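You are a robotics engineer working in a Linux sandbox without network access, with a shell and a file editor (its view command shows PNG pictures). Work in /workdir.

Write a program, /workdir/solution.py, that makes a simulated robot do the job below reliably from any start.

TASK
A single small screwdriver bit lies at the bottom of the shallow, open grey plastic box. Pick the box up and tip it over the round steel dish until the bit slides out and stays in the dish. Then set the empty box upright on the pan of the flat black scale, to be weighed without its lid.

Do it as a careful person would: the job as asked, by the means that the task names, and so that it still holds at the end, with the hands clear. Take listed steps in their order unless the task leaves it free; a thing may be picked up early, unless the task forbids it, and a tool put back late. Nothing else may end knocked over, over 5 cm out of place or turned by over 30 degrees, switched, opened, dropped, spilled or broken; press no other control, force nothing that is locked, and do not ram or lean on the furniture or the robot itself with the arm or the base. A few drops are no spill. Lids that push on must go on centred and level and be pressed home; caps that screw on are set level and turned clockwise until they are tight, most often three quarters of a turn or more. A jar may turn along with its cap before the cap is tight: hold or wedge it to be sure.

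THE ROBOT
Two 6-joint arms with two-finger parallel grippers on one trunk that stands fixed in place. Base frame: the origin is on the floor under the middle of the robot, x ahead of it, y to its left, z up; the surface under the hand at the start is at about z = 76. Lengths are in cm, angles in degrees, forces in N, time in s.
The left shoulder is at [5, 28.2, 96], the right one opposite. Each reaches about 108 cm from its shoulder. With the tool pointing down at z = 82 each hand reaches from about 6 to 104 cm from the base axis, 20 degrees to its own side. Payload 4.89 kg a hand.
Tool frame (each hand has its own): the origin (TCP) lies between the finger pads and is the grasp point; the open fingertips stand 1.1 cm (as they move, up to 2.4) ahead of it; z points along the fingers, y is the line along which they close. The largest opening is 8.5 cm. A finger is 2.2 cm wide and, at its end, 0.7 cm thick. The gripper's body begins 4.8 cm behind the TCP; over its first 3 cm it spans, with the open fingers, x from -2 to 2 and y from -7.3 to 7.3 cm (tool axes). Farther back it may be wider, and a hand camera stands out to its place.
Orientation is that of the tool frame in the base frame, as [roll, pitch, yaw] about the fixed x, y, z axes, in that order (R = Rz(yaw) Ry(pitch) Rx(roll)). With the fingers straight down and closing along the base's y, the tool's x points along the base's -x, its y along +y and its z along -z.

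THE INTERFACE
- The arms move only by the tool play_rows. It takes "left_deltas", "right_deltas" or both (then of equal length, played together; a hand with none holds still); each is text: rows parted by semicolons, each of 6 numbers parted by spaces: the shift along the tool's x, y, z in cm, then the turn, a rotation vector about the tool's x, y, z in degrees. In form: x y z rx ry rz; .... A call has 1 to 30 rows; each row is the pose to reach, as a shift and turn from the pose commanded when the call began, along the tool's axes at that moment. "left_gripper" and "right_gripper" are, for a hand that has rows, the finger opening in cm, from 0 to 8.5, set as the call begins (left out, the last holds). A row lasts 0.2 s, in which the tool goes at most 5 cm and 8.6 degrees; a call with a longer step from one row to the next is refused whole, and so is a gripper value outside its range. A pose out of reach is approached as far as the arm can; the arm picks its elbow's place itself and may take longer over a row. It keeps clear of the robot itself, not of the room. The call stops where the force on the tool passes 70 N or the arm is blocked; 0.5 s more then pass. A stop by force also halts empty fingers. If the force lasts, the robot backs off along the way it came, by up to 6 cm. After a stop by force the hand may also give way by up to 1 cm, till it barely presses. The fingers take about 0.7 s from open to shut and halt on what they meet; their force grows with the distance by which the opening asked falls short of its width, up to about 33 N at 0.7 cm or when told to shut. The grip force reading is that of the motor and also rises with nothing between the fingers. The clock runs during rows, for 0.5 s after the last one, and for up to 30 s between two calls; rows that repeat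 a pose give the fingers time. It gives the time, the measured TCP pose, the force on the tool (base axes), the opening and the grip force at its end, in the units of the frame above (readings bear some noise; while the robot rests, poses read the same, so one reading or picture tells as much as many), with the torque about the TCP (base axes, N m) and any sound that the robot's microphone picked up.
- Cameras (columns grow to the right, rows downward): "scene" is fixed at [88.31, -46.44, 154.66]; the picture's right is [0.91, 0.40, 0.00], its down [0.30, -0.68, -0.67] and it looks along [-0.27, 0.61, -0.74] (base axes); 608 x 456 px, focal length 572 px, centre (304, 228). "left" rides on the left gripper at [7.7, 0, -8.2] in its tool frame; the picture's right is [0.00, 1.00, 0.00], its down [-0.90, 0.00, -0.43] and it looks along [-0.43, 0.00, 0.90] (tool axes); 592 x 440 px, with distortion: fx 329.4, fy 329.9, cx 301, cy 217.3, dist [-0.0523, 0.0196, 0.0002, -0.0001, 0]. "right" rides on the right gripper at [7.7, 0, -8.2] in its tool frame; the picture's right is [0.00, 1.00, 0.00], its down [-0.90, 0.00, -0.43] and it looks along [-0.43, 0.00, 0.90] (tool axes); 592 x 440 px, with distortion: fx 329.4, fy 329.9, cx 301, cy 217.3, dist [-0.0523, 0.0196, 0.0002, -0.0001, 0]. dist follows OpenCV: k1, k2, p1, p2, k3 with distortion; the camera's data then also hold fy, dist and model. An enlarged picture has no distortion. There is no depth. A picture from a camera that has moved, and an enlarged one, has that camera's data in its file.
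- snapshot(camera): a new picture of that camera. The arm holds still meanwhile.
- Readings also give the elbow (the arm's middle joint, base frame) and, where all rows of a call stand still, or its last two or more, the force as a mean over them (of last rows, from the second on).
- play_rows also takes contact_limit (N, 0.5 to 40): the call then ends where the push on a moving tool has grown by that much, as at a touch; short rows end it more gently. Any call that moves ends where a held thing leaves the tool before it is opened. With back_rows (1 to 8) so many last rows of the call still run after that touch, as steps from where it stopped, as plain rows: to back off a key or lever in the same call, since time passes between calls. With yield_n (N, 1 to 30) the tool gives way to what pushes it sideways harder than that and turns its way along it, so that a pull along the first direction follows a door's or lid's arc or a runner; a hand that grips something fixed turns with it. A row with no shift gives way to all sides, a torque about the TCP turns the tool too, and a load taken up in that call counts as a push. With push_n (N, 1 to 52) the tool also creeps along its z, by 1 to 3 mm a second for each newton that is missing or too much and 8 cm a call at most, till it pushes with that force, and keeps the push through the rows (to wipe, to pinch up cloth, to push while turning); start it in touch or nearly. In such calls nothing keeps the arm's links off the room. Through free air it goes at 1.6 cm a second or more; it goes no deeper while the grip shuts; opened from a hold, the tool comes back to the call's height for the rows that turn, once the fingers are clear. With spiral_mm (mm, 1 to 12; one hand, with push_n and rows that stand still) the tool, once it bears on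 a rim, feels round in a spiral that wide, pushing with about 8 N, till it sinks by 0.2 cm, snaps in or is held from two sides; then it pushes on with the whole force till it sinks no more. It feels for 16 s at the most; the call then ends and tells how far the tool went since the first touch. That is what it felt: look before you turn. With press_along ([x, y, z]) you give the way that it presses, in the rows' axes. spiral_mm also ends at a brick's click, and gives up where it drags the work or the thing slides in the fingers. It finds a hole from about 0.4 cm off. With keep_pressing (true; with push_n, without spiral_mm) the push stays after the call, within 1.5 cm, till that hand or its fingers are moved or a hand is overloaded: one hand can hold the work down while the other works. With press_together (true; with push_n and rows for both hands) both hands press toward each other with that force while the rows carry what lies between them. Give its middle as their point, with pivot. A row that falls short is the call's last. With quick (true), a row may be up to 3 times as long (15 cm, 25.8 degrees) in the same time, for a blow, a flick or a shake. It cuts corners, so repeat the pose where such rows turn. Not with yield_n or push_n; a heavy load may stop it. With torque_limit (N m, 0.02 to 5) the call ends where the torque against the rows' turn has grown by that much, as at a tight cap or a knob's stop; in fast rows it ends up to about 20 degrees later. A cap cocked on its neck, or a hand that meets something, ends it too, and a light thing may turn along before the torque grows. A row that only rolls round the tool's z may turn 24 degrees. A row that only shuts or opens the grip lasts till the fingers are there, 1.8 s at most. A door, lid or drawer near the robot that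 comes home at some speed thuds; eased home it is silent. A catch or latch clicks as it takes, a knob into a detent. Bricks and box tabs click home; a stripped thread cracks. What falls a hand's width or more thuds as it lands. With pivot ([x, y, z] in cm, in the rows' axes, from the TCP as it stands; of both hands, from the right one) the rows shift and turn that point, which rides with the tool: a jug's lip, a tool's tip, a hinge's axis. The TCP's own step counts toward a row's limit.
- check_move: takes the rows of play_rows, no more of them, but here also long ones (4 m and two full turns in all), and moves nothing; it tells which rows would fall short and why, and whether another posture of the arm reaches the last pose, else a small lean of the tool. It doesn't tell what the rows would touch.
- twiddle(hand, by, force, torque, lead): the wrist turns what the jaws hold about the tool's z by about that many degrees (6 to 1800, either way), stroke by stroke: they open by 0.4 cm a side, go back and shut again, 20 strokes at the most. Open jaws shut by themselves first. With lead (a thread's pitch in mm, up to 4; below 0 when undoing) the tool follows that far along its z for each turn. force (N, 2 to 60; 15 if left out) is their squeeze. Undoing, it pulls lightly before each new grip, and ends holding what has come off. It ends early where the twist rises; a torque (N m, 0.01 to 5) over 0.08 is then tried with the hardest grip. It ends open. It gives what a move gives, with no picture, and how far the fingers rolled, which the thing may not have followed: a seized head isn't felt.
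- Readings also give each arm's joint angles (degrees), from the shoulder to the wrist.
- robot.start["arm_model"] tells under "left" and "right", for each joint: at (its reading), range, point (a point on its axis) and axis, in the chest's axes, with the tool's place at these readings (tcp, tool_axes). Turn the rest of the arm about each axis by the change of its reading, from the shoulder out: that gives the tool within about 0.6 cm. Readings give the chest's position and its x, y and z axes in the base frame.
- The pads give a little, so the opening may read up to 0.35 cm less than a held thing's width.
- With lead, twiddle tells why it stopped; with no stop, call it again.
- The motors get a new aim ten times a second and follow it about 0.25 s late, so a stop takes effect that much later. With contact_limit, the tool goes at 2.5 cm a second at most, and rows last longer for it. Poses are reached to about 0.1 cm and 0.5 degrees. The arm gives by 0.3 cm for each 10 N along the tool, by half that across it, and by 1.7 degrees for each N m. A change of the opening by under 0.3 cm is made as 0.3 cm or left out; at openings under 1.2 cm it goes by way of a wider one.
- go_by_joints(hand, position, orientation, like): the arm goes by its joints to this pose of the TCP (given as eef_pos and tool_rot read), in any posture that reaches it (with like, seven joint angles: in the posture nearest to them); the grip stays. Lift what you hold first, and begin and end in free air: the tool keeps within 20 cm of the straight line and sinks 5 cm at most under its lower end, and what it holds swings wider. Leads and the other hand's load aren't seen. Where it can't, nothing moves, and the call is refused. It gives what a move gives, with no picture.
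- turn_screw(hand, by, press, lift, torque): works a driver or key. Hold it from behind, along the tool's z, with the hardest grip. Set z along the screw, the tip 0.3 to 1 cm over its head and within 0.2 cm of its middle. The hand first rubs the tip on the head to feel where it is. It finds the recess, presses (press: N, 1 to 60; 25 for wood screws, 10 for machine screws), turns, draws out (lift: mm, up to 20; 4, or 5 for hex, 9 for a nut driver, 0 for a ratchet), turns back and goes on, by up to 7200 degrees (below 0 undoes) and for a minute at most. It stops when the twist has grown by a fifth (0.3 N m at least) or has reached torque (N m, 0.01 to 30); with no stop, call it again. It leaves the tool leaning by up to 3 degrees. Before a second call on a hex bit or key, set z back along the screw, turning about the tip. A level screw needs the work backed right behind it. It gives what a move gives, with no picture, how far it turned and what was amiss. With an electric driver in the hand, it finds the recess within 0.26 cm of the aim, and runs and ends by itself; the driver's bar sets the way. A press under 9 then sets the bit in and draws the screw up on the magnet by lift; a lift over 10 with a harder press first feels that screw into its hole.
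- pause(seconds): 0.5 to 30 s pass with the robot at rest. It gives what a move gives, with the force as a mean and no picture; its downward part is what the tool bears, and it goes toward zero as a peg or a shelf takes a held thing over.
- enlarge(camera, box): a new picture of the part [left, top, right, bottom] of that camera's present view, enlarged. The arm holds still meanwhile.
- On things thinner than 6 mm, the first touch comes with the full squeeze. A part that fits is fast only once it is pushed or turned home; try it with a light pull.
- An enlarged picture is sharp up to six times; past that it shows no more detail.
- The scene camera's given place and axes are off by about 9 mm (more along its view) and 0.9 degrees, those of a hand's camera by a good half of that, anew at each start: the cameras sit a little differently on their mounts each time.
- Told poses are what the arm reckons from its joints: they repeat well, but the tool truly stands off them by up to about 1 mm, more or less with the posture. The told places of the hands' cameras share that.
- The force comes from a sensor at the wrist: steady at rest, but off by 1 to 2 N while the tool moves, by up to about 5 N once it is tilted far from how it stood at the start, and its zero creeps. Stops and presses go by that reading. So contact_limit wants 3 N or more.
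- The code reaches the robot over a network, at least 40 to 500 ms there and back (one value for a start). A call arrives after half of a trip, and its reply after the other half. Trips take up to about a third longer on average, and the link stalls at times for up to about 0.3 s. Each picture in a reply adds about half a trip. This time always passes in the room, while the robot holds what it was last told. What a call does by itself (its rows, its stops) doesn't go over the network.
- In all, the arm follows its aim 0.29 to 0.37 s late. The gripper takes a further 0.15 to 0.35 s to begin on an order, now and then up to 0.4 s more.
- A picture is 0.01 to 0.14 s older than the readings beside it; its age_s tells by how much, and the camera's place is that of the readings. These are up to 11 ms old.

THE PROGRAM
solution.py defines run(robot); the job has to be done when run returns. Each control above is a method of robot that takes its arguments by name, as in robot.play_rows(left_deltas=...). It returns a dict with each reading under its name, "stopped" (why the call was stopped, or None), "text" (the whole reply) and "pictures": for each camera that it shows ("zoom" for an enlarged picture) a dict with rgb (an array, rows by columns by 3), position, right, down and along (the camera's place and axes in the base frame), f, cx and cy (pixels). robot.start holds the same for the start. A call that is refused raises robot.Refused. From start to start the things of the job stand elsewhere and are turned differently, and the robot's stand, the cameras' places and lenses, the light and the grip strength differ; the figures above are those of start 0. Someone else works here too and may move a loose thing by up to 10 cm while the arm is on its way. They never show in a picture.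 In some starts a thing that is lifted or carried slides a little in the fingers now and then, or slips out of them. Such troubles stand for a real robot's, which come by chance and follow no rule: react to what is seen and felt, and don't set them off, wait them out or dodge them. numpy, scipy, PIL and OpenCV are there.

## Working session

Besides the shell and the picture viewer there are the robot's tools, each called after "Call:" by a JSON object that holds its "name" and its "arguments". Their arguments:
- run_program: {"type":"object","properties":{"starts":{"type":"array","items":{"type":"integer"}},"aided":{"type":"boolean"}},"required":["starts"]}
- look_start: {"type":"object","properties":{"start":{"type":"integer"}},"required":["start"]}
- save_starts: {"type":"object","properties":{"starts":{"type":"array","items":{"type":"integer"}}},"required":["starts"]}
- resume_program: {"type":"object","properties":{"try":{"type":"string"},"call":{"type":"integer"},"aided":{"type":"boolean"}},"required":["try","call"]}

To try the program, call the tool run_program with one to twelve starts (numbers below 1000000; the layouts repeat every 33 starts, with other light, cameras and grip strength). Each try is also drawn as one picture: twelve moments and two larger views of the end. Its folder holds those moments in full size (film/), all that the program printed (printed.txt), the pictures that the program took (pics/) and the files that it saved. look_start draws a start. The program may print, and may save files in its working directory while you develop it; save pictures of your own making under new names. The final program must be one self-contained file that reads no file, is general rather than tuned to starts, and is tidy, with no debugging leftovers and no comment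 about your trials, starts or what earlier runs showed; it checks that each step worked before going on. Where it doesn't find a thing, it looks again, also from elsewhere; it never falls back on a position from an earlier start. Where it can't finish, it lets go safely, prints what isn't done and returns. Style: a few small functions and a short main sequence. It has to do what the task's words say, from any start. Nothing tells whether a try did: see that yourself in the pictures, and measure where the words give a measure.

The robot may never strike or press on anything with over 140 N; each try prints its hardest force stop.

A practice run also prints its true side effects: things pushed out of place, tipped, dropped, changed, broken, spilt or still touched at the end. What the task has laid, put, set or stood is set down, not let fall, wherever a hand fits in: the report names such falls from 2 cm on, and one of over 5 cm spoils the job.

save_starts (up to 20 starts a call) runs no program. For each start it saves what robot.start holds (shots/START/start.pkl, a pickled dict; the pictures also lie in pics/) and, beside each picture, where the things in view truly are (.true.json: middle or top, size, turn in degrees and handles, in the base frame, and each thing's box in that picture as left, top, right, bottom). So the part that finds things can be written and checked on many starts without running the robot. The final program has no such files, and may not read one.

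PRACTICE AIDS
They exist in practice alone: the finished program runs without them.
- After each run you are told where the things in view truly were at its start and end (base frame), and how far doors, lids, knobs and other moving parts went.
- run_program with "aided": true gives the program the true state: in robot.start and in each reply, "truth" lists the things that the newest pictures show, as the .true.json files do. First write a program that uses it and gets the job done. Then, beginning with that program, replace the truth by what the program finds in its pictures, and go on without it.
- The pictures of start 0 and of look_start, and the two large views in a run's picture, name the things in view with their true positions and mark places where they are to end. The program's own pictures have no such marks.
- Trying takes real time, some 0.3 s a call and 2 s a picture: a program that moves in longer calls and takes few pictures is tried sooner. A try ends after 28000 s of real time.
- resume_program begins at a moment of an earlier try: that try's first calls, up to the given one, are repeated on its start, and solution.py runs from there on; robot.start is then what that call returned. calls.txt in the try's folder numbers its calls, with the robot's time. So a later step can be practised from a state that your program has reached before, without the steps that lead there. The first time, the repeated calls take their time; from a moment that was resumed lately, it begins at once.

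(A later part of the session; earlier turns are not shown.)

View /workdir/pics/m0.jpg

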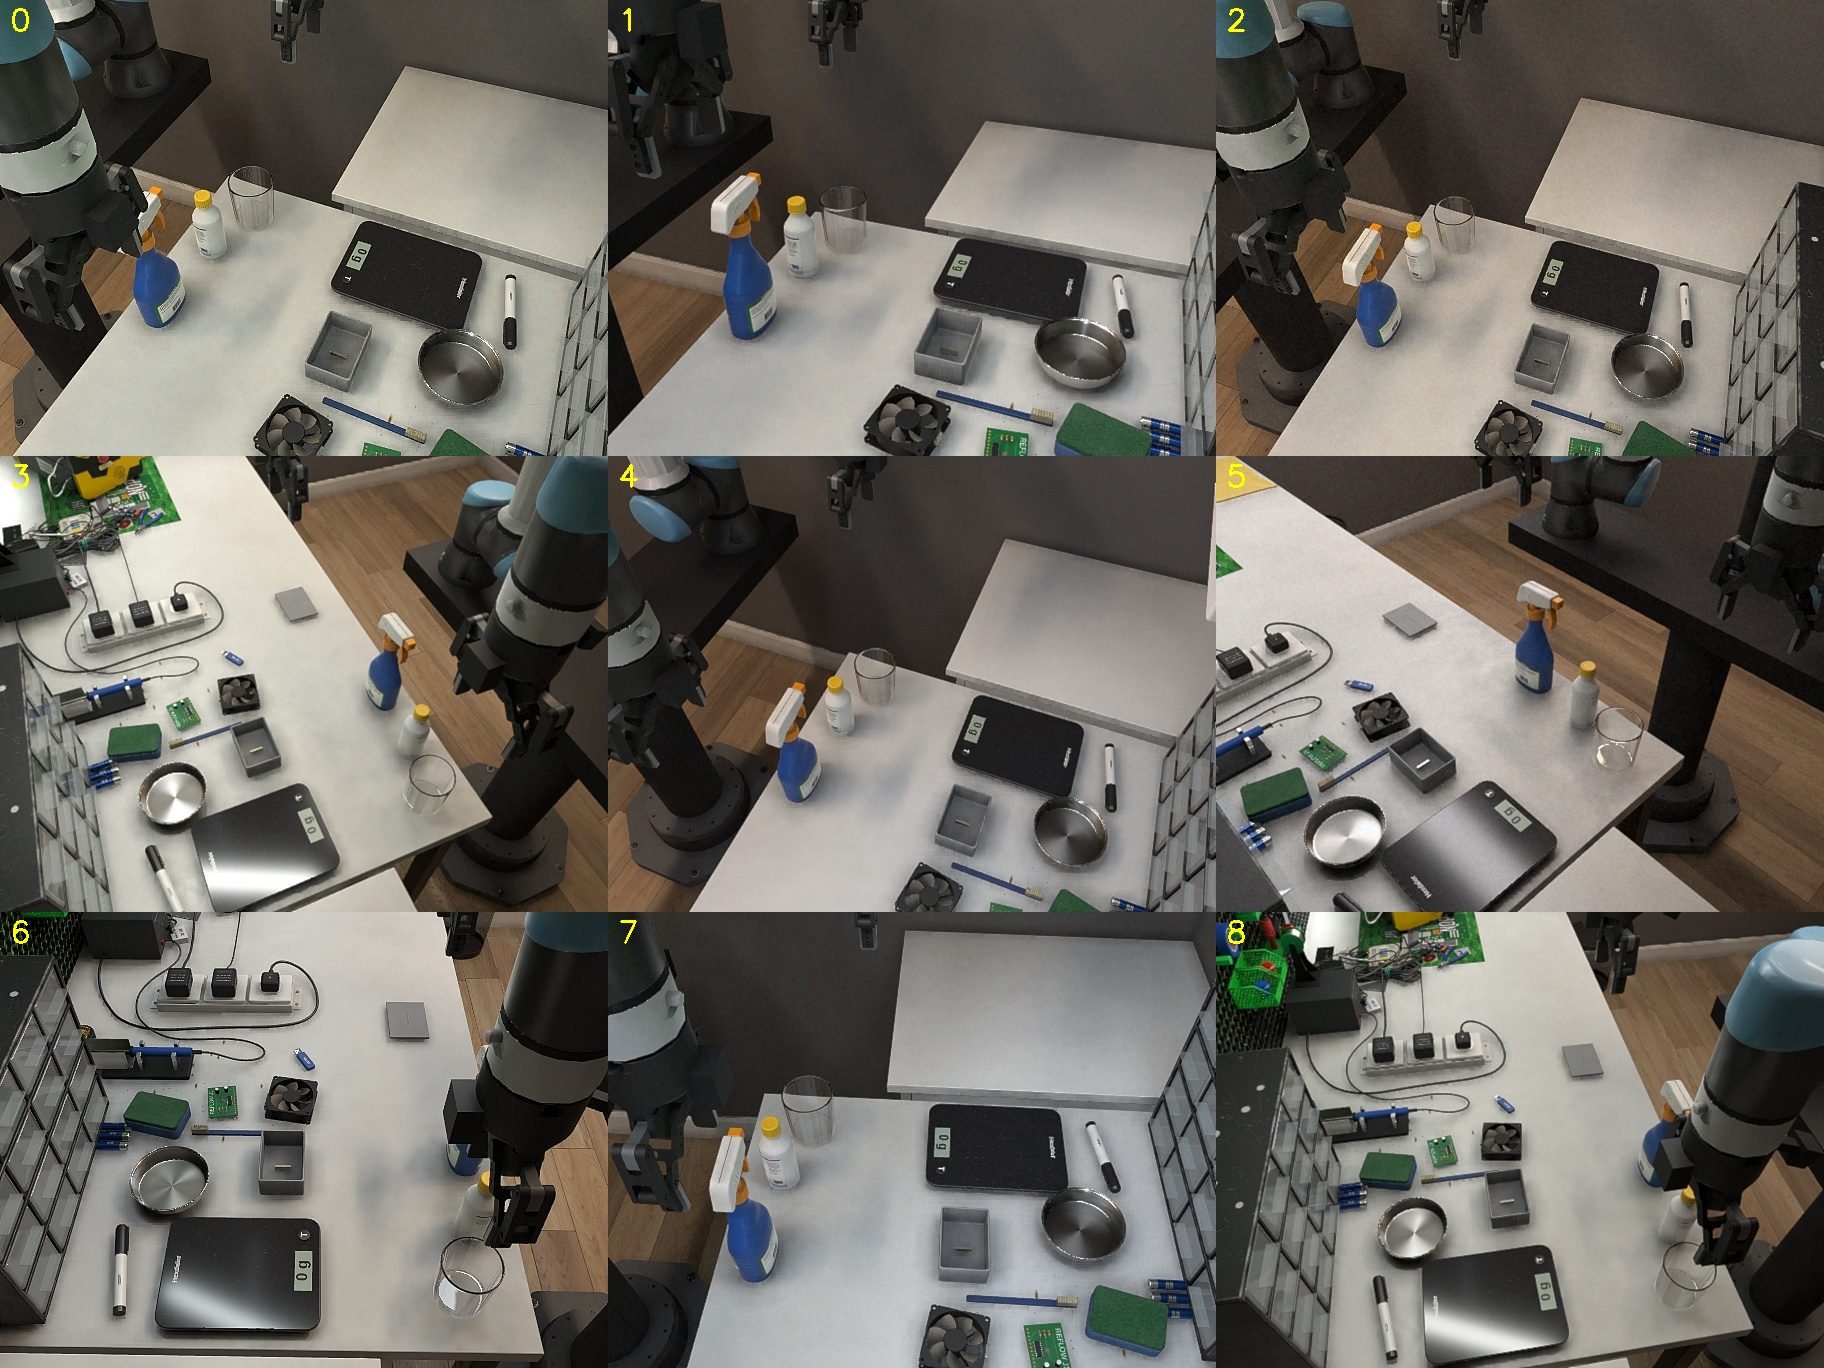

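```bash
cd /workdir; cat > tab.py <<'E'
import json,pickle,glob
import numpy as np
for s in range(40):
    T={}
    for c in ['scene','left','right']:
        for t in json.load(open(f'shots/{s}/pics/000_{c}.true.json'))['things']:
            T.setdefault(t['name'],t)
    b=T['grey project box'];di=T['steel parts dish'];p=T['parts scale pan'];bit=T.get('screwdriver bit')
    c=np.array(b['centre'])
    print(s,b['centre'],b['yaw'],np.array(di['centre'])-c,np.round(np.array(p['top'])-c,1),p['yaw'],bit and (np.round(np.array(bit['centre'])-c,1),bit['yaw']))
E
python3 tab.py
```

```text
0 [73.0, -4.0, 78.0] -90.0 [17.   4.  -0.3] [ 6.8 18.5 -0.2] -90.0 (array([ 0. ,  0. , -1.3]), -90.0)
1 [78.0, -4.0, 78.0] -90.0 [17.   4.  -0.3] [ 6.8 18.5 -0.2] -90.0 None
2 [78.0, -14.0, 78.0] -90.0 [17.   4.  -0.3] [ 6.8 18.5 -0.2] -90.0 None
3 [73.0, -14.0, 78.0] -90.0 [17.   4.  -0.3] [ 6.8 18.5 -0.2] -90.0 None
4 [83.0, -9.0, 78.0] -90.0 [17.   4.  -0.3] [ 6.8 18.5 -0.2] -90.0 None
5 [83.0, -4.0, 78.0] -90.0 [17.   4.  -0.3] [ 6.8 18.5 -0.2] -90.0 None
6 [73.0, -9.0, 78.0] -90.0 [17.   4.  -0.3] [ 6.8 18.5 -0.2] -90.0 (array([ 0. ,  0. , -1.3]), -90.0)
7 [78.0, -9.0, 78.0] -90.0 [17.   4.  -0.3] [ 6.8 18.5 -0.2] -90.0 None
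8 [78.0, -4.0, 78.0] -90.0 [17.   4.  -0.3] [ 6.8 18.5 -0.2] -90.0 (array([ 0. ,  0. , -1.3]), -90.0)
9 [78.0, -14.0, 78.0] -90.0 [17.   4.  -0.3] [ 6.8 18.5 -0.2] -90.0 (array([ 0. ,  0. , -1.3]), -90.0)
10 [73.0, -14.0, 78.0] -90.0 [17.   4.  -0.3] [ 6.8 18.5 -0.2] -90.0 (array([ 0. ,  0. , -1.3]), -90.0)
11 [83.0, -9.0, 78.0] -90.0 [17.   4.  -0.3] [ 6.8 18.5 -0.2] -90.0 (array([ 0. ,  0. , -1.3]), -90.0)
12 [83.0, -4.0, 78.0] -90.0 [17.   4.  -0.3] [ 6.8 18.5 -0.2] -90.0 (array([ 0. ,  0. , -1.3]), -90.0)
13 [73.0, -9.0, 78.0] -90.0 [17.   4.  -0.3] [ 6.8 18.5 -0.2] -90.0 None
14 [78.0, -9.0, 78.0] -90.0 [17.   4.  -0.3] [ 6.8 18.5 -0.2] -90.0 None
15 [78.0, -14.0, 78.0] -90.0 [17.   4.  -0.3] [ 6.8 18.5 -0.2] -90.0 (array([ 0. ,  0. , -1.3]), -90.0)
16 [73.0, -14.0, 78.0] -90.0 [17.   4.  -0.3] [ 6.8 18.5 -0.2] -90.0 None
17 [83.0, -9.0, 78.0] -90.0 [17.   4.  -0.3] [ 6.8 18.5 -0.2] -90.0 None
18 [83.0, -4.0, 78.0] -90.0 [17.   4.  -0.3] [ 6.8 18.5 -0.2] -90.0 (array([ 0. ,  0. , -1.3]), -90.0)
19 [73.0, -9.0, 78.0] -90.0 [17.   4.  -0.3] [ 6.8 18.5 -0.2] -90.0 (array([ 0. ,  0. , -1.3]), -90.0)
20 [78.0, -9.0, 78.0] -90.0 [17.   4.  -0.3] [ 6.8 18.5 -0.2] -90.0 None
21 [78.0, -14.0, 78.0] -90.0 [17.   4.  -0.3] [ 6.8 18.5 -0.2] -90.0 (array([ 0. ,  0. , -1.3]), -90.0)
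22 [73.0, -14.0, 78.0] -90.0 [17.   4.  -0.3] [ 6.8 18.5 -0.2] -90.0 (array([ 0. ,  0. , -1.3]), -90.0)
23 [83.0, -9.0, 78.0] -90.0 [17.   4.  -0.3] [ 6.8 18.5 -0.2] -90.0 (array([ 0. ,  0. , -1.3]), -90.0)
24 [83.0, -4.0, 78.0] -90.0 [17.   4.  -0.3] [ 6.8 18.5 -0.2] -90.0 None
25 [73.0, -9.0, 78.0] -90.0 [17.   4.  -0.3] [ 6.8 18.5 -0.2] -90.0 None
26 [78.0, -9.0, 78.0] -90.0 [17.   4.  -0.3] [ 6.8 18.5 -0.2] -90.0 None
27 [83.0, -4.0, 78.0] -90.0 [17.   4.  -0.3] [ 6.8 18.5 -0.2] -90.0 None
28 [73.0, -9.0, 78.0] -90.0 [17.   4.  -0.3] [ 6.8 18.5 -0.2] -90.0 (array([ 0. ,  0. , -1.3]), -90.0)
29 [78.0, -9.0, 78.0] -90.0 [17.   4.  -0.3] [ 6.8 18.5 -0.2] -90.0 None
30 [73.0, -9.0, 78.0] -90.0 [17.   4.  -0.3] [ 6.8 18.5 -0.2] -90.0 (array([ 0. ,  0. , -1.3]), -90.0)
31 [78.0, -9.0, 78.0] -90.0 [17.   4.  -0.3] [ 6.8 18.5 -0.2] -90.0 None
32 [78.0, -9.0, 78.0] -90.0 [17.   4.  -0.3] [ 6.8 18.5 -0.2] -90.0 None
33 [73.0, -4.0, 78.0] -90.0 [17.   4.  -0.3] [ 6.8 18.5 -0.2] -90.0 (array([ 0. ,  0. , -1.3]), -90.0)
34 [78.0, -4.0, 78.0] -90.0 [17.   4.  -0.3] [ 6.8 18.5 -0.2] -90.0 None
35 [78.0, -14.0, 78.0] -90.0 [17.   4.  -0.3] [ 6.8 18.5 -0.2] -90.0 None
36 [73.0, -14.0, 78.0] -90.0 [17.   4.  -0.3] [ 6.8 18.5 -0.2] -90.0 (array([ 0. ,  0. , -1.3]), -90.0)
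37 [83.0, -9.0, 78.0] -90.0 [17.   4.  -0.3] [ 6.8 18.5 -0.2] -90.0 None
38 [83.0, -4.0, 78.0] -90.0 [17.   4.  -0.3] [ 6.8 18.5 -0.2] -90.0 None
39 [73.0, -9.0, 78.0] -90.0 [17.   4.  -0.3] [ 6.8 18.5 -0.2] -90.0 (array([ 0. ,  0. , -1.3]), -90.0)
```

View /workdir/pics/m18.jpg

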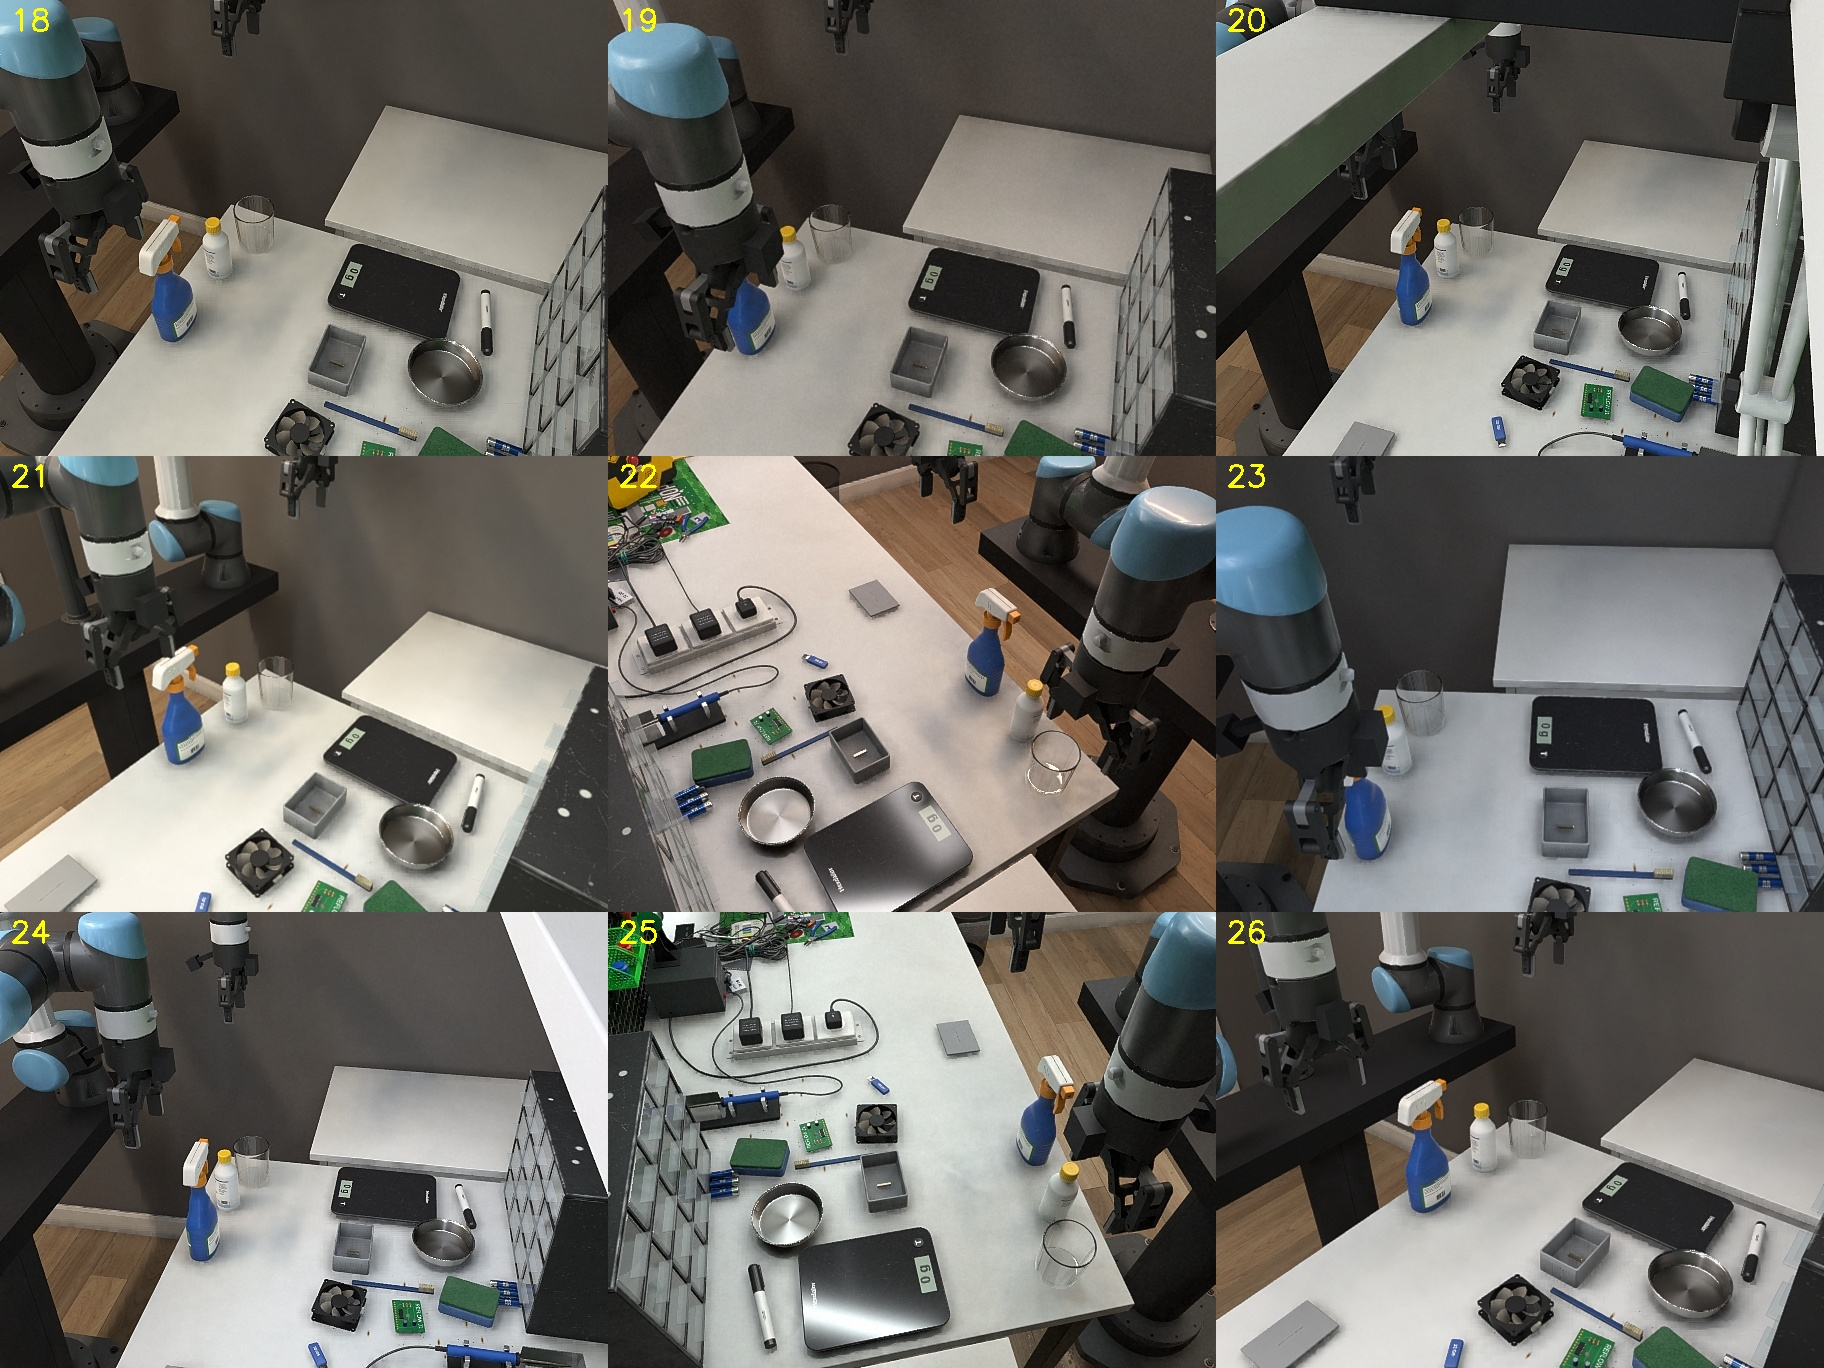

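```bash
cd /workdir; mkdir -p dev; cat > dev/base.py <<'E'
import numpy as np, cv2, pickle
from scipy.spatial.transform import Rotation as Rot

def tool(heading, lean, roll=0.0):
    """tool frame: leaning `lean` deg from straight down toward `heading`, camera on top."""
    return (Rot.from_euler('z', heading, degrees=True) * Rot.from_euler('y', 180 - lean, degrees=True) * Rot.from_euler('z', 180, degrees=True) * Rot.from_euler('z', roll, degrees=True))

class Arm:
    def __init__(s, robot, side):
        s.robot, s.side, s.last = robot, side, robot.start
        s.log = []
    def pose(s):
        return np.array(s.last[s.side+'_eef_pos']), Rot.from_euler('xyz', s.last[s.side+'_tool_rot'], degrees=True)
    def rows(s, way, step, turn):
        p0, r0 = p, r = s.pose(); out = []
        for q, t in way:
            q = np.array(q, float); w = (r.inv()*t).as_rotvec()
            n = max(1, int(np.ceil(max(np.linalg.norm(q-p)/step, np.degrees(np.linalg.norm(w))/turn))))
            out += [(p+(q-p)*k/n, r*Rot.from_rotvec(w*k/n)) for k in range(1, n+1)]
            p, r = q, t
        return out
    def move(s, *way, step=3.5, turn=7, grip=None, **kw):
        rows = s.rows(way, step, turn)
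        for i in range(0, len(rows), 24):
            p0, r0 = s.pose()
            txt = '; '.join(' '.join('%.3f' % v for v in [*r0.inv().apply(p-p0), *(r0.inv()*r).as_rotvec(degrees=True)]) for p, r in rows[i:i+24])
            a = {s.side+'_deltas': txt}
            if grip is not None: a[s.side+'_gripper'] = grip
            s.last = s.robot.play_rows(**a, **kw)
            print('move', np.round(rows[min(i+23,len(rows)-1)][0],1), '->', s.last[s.side+'_eef_pos'], s.last[s.side+'_tool_rot'], s.last['stopped'], s.last[s.side+'_joint angles'], s.last[s.side+'_wrist_force'], s.last[s.side+'_width'], s.last['clock'], list(s.last.get('pictures',{})))
            if s.last['stopped']: return False
        return True
    def snap(s, cam=None):
        r = s.robot.snapshot(camera=cam or s.side)
        s.log.append(r)
        return r
E
cat dev/base.py > solution.py; cat >> solution.py <<'E'

def run(robot):
    L = Arm(robot, 'left'); R = Arm(robot, 'right')
    T = {t['name']: t for t in robot.start['truth']}
    b = np.array(T['grey project box']['centre'])
    print(tool(0,0).as_matrix().round(2), L.pose()[1].as_matrix().round(2))
    r = robot.enlarge(camera='scene', box=[290, 300, 400, 400]); print(r['text']); print(r.keys())
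    r = robot.enlarge(camera='scene', box=[400, 310, 520, 420])
    r = robot.enlarge(camera='scene', box=[0, 100, 200, 320])
    p, r0 = L.pose()
    L.move(((b[0]-5, b[1]+8, 112), r0))
    print(L.last['text'])
    r = L.snap(); print(r['text']); print(r.keys())
    L.snap('scene')
    R.last = L.last
    p, r1 = R.pose()
    R.move((p+[0,-5,5], Rot.from_euler('y', -70, degrees=True)*r1))
    R.snap()
    R.move((p+[0,-5,5], Rot.from_euler('z', 50, degrees=True)*Rot.from_euler('y', -70, degrees=True)*r1))
    R.snap()
    pickle.dump(L.log+R.log, open('log.pkl','wb'))
E
python3 -c "
import sys; sys.path.insert(0,'dev')
from base import *
print(tool(0,0).as_matrix().round(2)); print(tool(0,60).as_matrix().round(2))"
```

```text
[[ 1.  0.  0.]
 [ 0. -1.  0.]
 [ 0.  0. -1.]]
[[ 0.5   0.    0.87]
 [ 0.   -1.    0.  ]
 [ 0.87  0.   -0.5 ]]
```

Call:
{"name": "run_program", "arguments": {"starts": [0], "aided": true}}

```text
start 0: the program ran to its end; ended at 12 s after 10 calls; force stops 0; side effects: none; picture: runs/003_start0/film.png
truly, at the start (base frame, cm): grey project box middle [73.0, -4.0, 78.0], turned -90.0 degrees; steel parts dish middle [90.0, 0.0, 77.7], turned -90.0 degrees; parts scale pan top [79.8, 14.5, 77.8], turned -90.0 degrees; screen cleaner bottle trigger middle [44.0, -2.9, 94.0], turned to -0.0 degrees (shut 0.0, open 20.0); lid middle [45.0, 7.0, 88.7], turned -90.0 degrees; rinsing glass middle [48.0, 17.0, 80.6], turned -90.0 degrees; screen cleaner bottle middle [44.0, -6.0, 87.2], turned -90.0 degrees; alcohol bottle middle [45.0, 7.0, 82.6], turned -90.0 degrees; usb stick middle [70.0, -29.0, 76.4], turned -60.0 degrees; fan rotor middle [72.0, -18.0, 77.4], turned to -0.0 degrees (shut 0.0, open 360.0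); computer fan middle [72.2, -18.0, 77.3], turned -100.0 degrees; project box lid middle [50.0, -40.0, 76.5], turned -90.0 degrees; parts scale tare button middle [69.4, 9.0, 77.9], slid to -0.0 (shut 0.0, open 0.2); parts scale middle [78.0, 14.5, 76.9], turned -90.0 degrees; screwdriver bit middle [73.0, -4.0, 76.7], turned -90.0 degrees; soldering station plug middle [77.0, -47.0, 79.3], turned 0.0 degrees
truly, at the end (base frame, cm): grey project box middle [73.0, -4.0, 78.0], turned -90.0 degrees; steel parts dish middle [90.0, 0.0, 77.7], turned -90.0 degrees; parts scale pan top [79.8, 14.5, 77.8], turned -90.0 degrees; screen cleaner bottle trigger middle [44.0, -2.9, 94.0], turned to -0.0 degrees (shut 0.0, open 20.0); lid middle [45.0, 7.0, 88.7], turned -90.0 degrees; parts scale tare button middle [69.4, 9.0, 77.9], slid to -0.0 (shut 0.0, open 0.2); screwdriver bit middle [73.0, -4.0, 76.7], turned -90.0 degrees; parts scale middle [78.0, 14.5, 76.9], turned -90.0 degrees; screen cleaner bottle middle [44.0, -6.0, 87.2], turned -90.0 degrees; alcohol bottle middle [45.0, 7.0, 82.6], turned -90.0 degrees; rinsing glass middle [48.0, 17.0, 80.6], turned -90.0 degrees; usb stick middle [70.0, -29.0, 76.4], turned -60.0 degrees; fan rotor middle [72.0, -18.0, 77.4], turned to -0.0 degrees (shut 0.0, open 360.0); flux brush middle [81.0, -11.3, 76.8], turned 0.0 degrees; computer fan middle [72.2, -18.0, 77.3], turned -100.0 degrees; repair board middle [84.0, -18.0, 76.9], turned -82.0 degrees
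truly, parts that move: screen cleaner bottle trigger turns from 0 (shut) to 20 (open) degrees: -0 at the start, -0 to -0 on the way, -0 at the end; fan rotor turns from 0 (shut) to 360 (open) degrees: -0 at the start, -0 to -0 on the way, -0 at the end; parts scale tare button slides from 0 (shut) to 2 (open) mm: -0 at the start, -0 to -0 on the way, -0 at the end
[[ 1.  0.  0.]
 [ 0. -1.  0.]
 [ 0.  0. -1.]] [[-1.  0. -0.]
 [ 0.  1. -0.]
 [ 0. -0. -1.]]
4.56 times; it has an f, cx and cy of its own
dict_keys(['stopped', 'text', '4.56 times; it has an f, cx and cy of its own', 'truth', 'pictures'])
move [ 68.   4. 112.] -> [68.01, 3.98, 111.94] [180.0, 0.0, 179.9] None [20.9, 31.9, 0.0, 52.1, 84.0, 90.0, 20.8] [-0.2, 0.5, 0.3] 8.53 4.1 []
clock: 4.1
left_eef_pos: [68.01, 3.98, 111.94]
left_tool_rot: [180.0, 0.0, 179.9]
left_wrist_force: [-0.2, 0.5, 0.3]
left_torque: [-0.05, -0.03, 0.01]
left_width: 8.53
left_finger_force: 0.1
left_joint angles: [20.9, 31.9, 0.0, 52.1, 84.0, 90.0, 20.8]
left_elbow: [26.81, 33.31, 132.13]
right_eef_pos: [55.58, -23.53, 110.05]
right_tool_rot: [180.0, 0.0, 179.9]
right_wrist_force: [-0.3, 0.0, -0.5]
right_torque: [0.01, -0.04, 0.01]
right_width: 8.53
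right_finger_force: 0.0
right_joint angles: [5.8, 2.9, 0.0, 93.2, 96.1, 90.0, 5.8]
right_elbow: [8.11, -41.11, 138.39]
left joints allow a turn about the tool's z of: [190.0, -150.0]
chest position: [0.02, -0.01, 95.99]
chest axes: [[1.0, -0.0001, 0.0], [0.0001, 1.0, 0.0001], [0.0, -0.0001, 1.0]]
taken
dict_keys(['stopped', 'text', 'taken', 'truth', 'pictures'])
move [ 55.6 -28.5 115. ] -> [55.54, -28.5, 115.09] [179.9, 69.8, -180.0] None [0.1, -10.6, 0.0, 137.8, 197.1, 90.0, 0.0] [-1.1, 1.1, 1.5] 8.53 8.2 []
move [ 55.6 -28.5 115. ] -> [55.58, -28.54, 115.02] [-179.2, 70.3, -129.4] None [-28.9, -14.6, 0.0, 133.3, 147.6, 22.6, -59.4] [0.0, 3.6, -0.5] 8.53 11.2 []
```

```bash
cd /workdir; ls -R runs/003_start0; cat runs/003_start0/calls.txt | cut -c1-200; cd runs/003_start0/pics; python3 - <<'E'
import cv2,glob,numpy as np
fs=sorted(glob.glob('*.png')); print(fs)
ims=[cv2.imread(f) for f in fs]; print([i.shape for i in ims])
ims=[cv2.resize(i,(608,456)) for i in ims][-7:]
while len(ims)%3: ims.append(ims[0]*0)
cv2.imwrite('/workdir/pics/v.jpg',np.vstack([np.hstack(ims[i:i+3]) for i in range(0,len(ims),3)]))
E
```

```text
runs/003_start0:
calls.txt
film
film.png
log.pkl
pics
printed.txt
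solution.py

runs/003_start0/film:
00_0s.png
01_0s.png
02_5s.png
03_5s.png
04_5s.png
05_5s.png
06_11s.png
07_11s.png
08_11s.png
09_11s.png
10_12s.png
11_12s.png

runs/003_start0/pics:
000_left.json
000_left.png
000_right.json
000_right.png
000_scene.json
000_scene.png
001_zoom.json
001_zoom.png
002_zoom.json
002_zoom.png
003_zoom.json
003_zoom.png
005_left.json
005_left.png
006_scene.json
006_scene.png
008_right.json
008_right.png
011_right.json
011_right.png
1 0.3 s enlarge
2 0.7 s enlarge
3 1.3 s enlarge
4 4.1 s play_rows
5 4.4 s snapshot
6 4.9 s snapshot
7 8.2 s play_rows
8 8.5 s snapshot
9 11.2 s play_rows
10 11.5 s snapshot
['000_left.png', '000_right.png', '000_scene.png', '001_zoom.png', '002_zoom.png', '003_zoom.png', '005_left.png', '006_scene.png', '008_right.png', '011_right.png']
[(440, 592, 3), (440, 592, 3), (456, 608, 3), (456, 608, 3), (456, 608, 3), (456, 608, 3), (440, 592, 3), (456, 608, 3), (440, 592, 3), (440, 592, 3)]
```

View /workdir/pics/v.jpg

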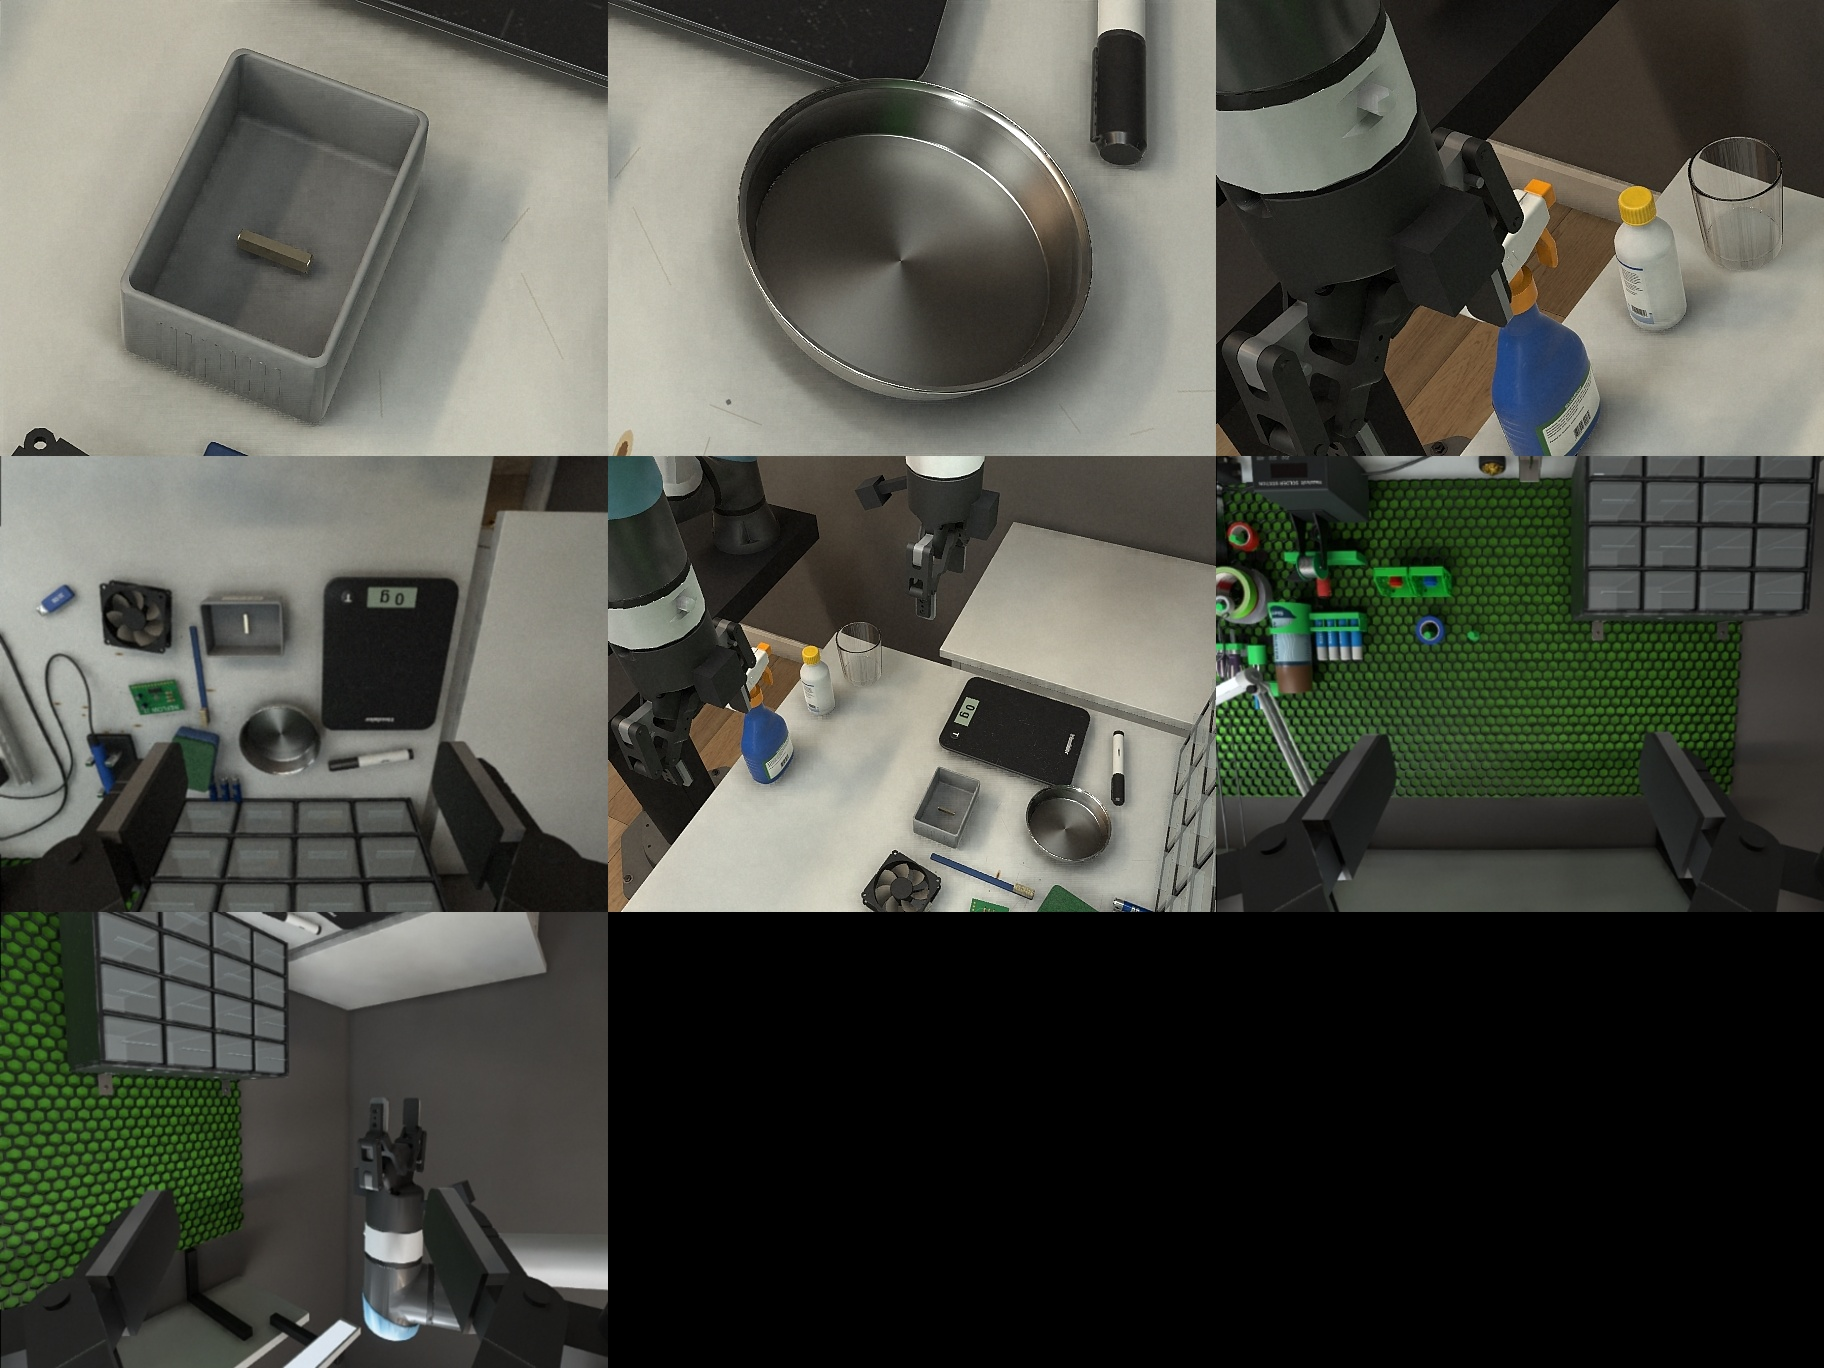

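View /workdir/runs/003_start0/film.png

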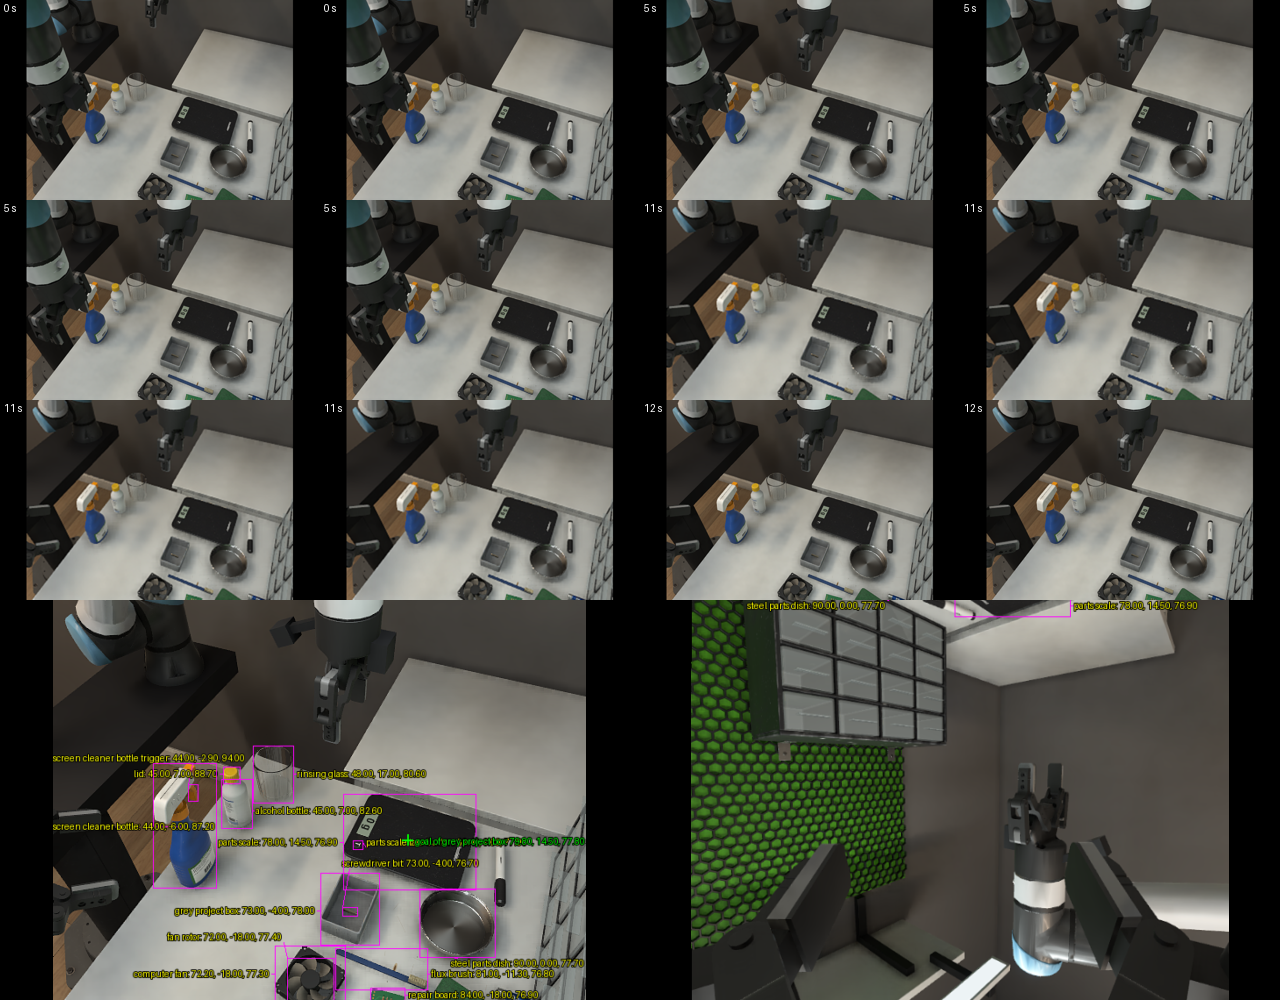

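```bash
cd /workdir; cat > dev/geo.py <<'E'
import numpy as np, json, cv2
def load(f):
    c=json.load(open(f+'.json'))
    c={k:(np.array(v) if isinstance(v,list) else v) for k,v in c.items()}
    c['rgb']=cv2.imread(f+'.png')[:,:,::-1].copy(); return c
def ray(c,uv):
    K=np.array([[c['f'],0,c['cx']],[0,c.get('fy',c['f']),c['cy']],[0,0,1]])
    n=cv2.undistortPoints(np.array([[uv]],float),K,np.array(c.get('dist',np.zeros(5)),float))[0,0]
    d=n[0]*c['right']+n[1]*c['down']+c['along']; return d/np.linalg.norm(d)
def tri(*obs):
    A=np.zeros((3,3));b=np.zeros(3)
    for c,uv in obs:
        d=ray(c,uv);M=np.eye(3)-np.outer(d,d);A+=M;b+=M@c['position']
    return np.linalg.solve(A,b).round(1)
def onz(c,uv,z):
    d=ray(c,uv);return (c['position']+d*(z-c['position'][2])/d[2]).round(1)
E
python3 - <<'E'
import sys; sys.path.insert(0,'dev')
from geo import *
P='runs/003_start0/pics/'
s=load(P+'000_scene');l=load(P+'005_left');l0=load(P+'000_left');r=load(P+'008_right');r2=load(P+'011_right');s6=load(P+'006_scene')
k=592/608;m=440/456
print('side cabinet corner',tri((s,(332,197)),(l,(497*k,55*m)),(l0,(314,167))))
print('table corner',onz(s,(229,172),76), onz(l,(488*k,0),76))
print('cab foot',onz(l,(413*k,344*m),76),onz(l,(200*k,343*m),76))
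print('cab top right',tri((r,((1806-1216)*k,(615-456)*m)),(r2,(287*k,(1073-912)*m))))
print('cab top left',tri((r,((1588-1216)*k,(617-456)*m)),(r2,(103*k,(1063-912)*m))))
print('shelf', ray(r,(300,(850-456)*m)), r['position'])
E
```

```text
side cabinet corner [60.1 26.8 76.4]
table corner [39.3 26.7 76. ] [53.7 24.1 76. ]
cab foot [104.3  22.2  76. ] [104.1 -15.2  76. ]
cab top right [106.2  23.  103.7]
cab top left [107.6 -16.9 104.5]
shelf [ 8.48813187e-01 -8.65743526e-05  5.28692885e-01] [ 45.34 -28.49 110.54]
```

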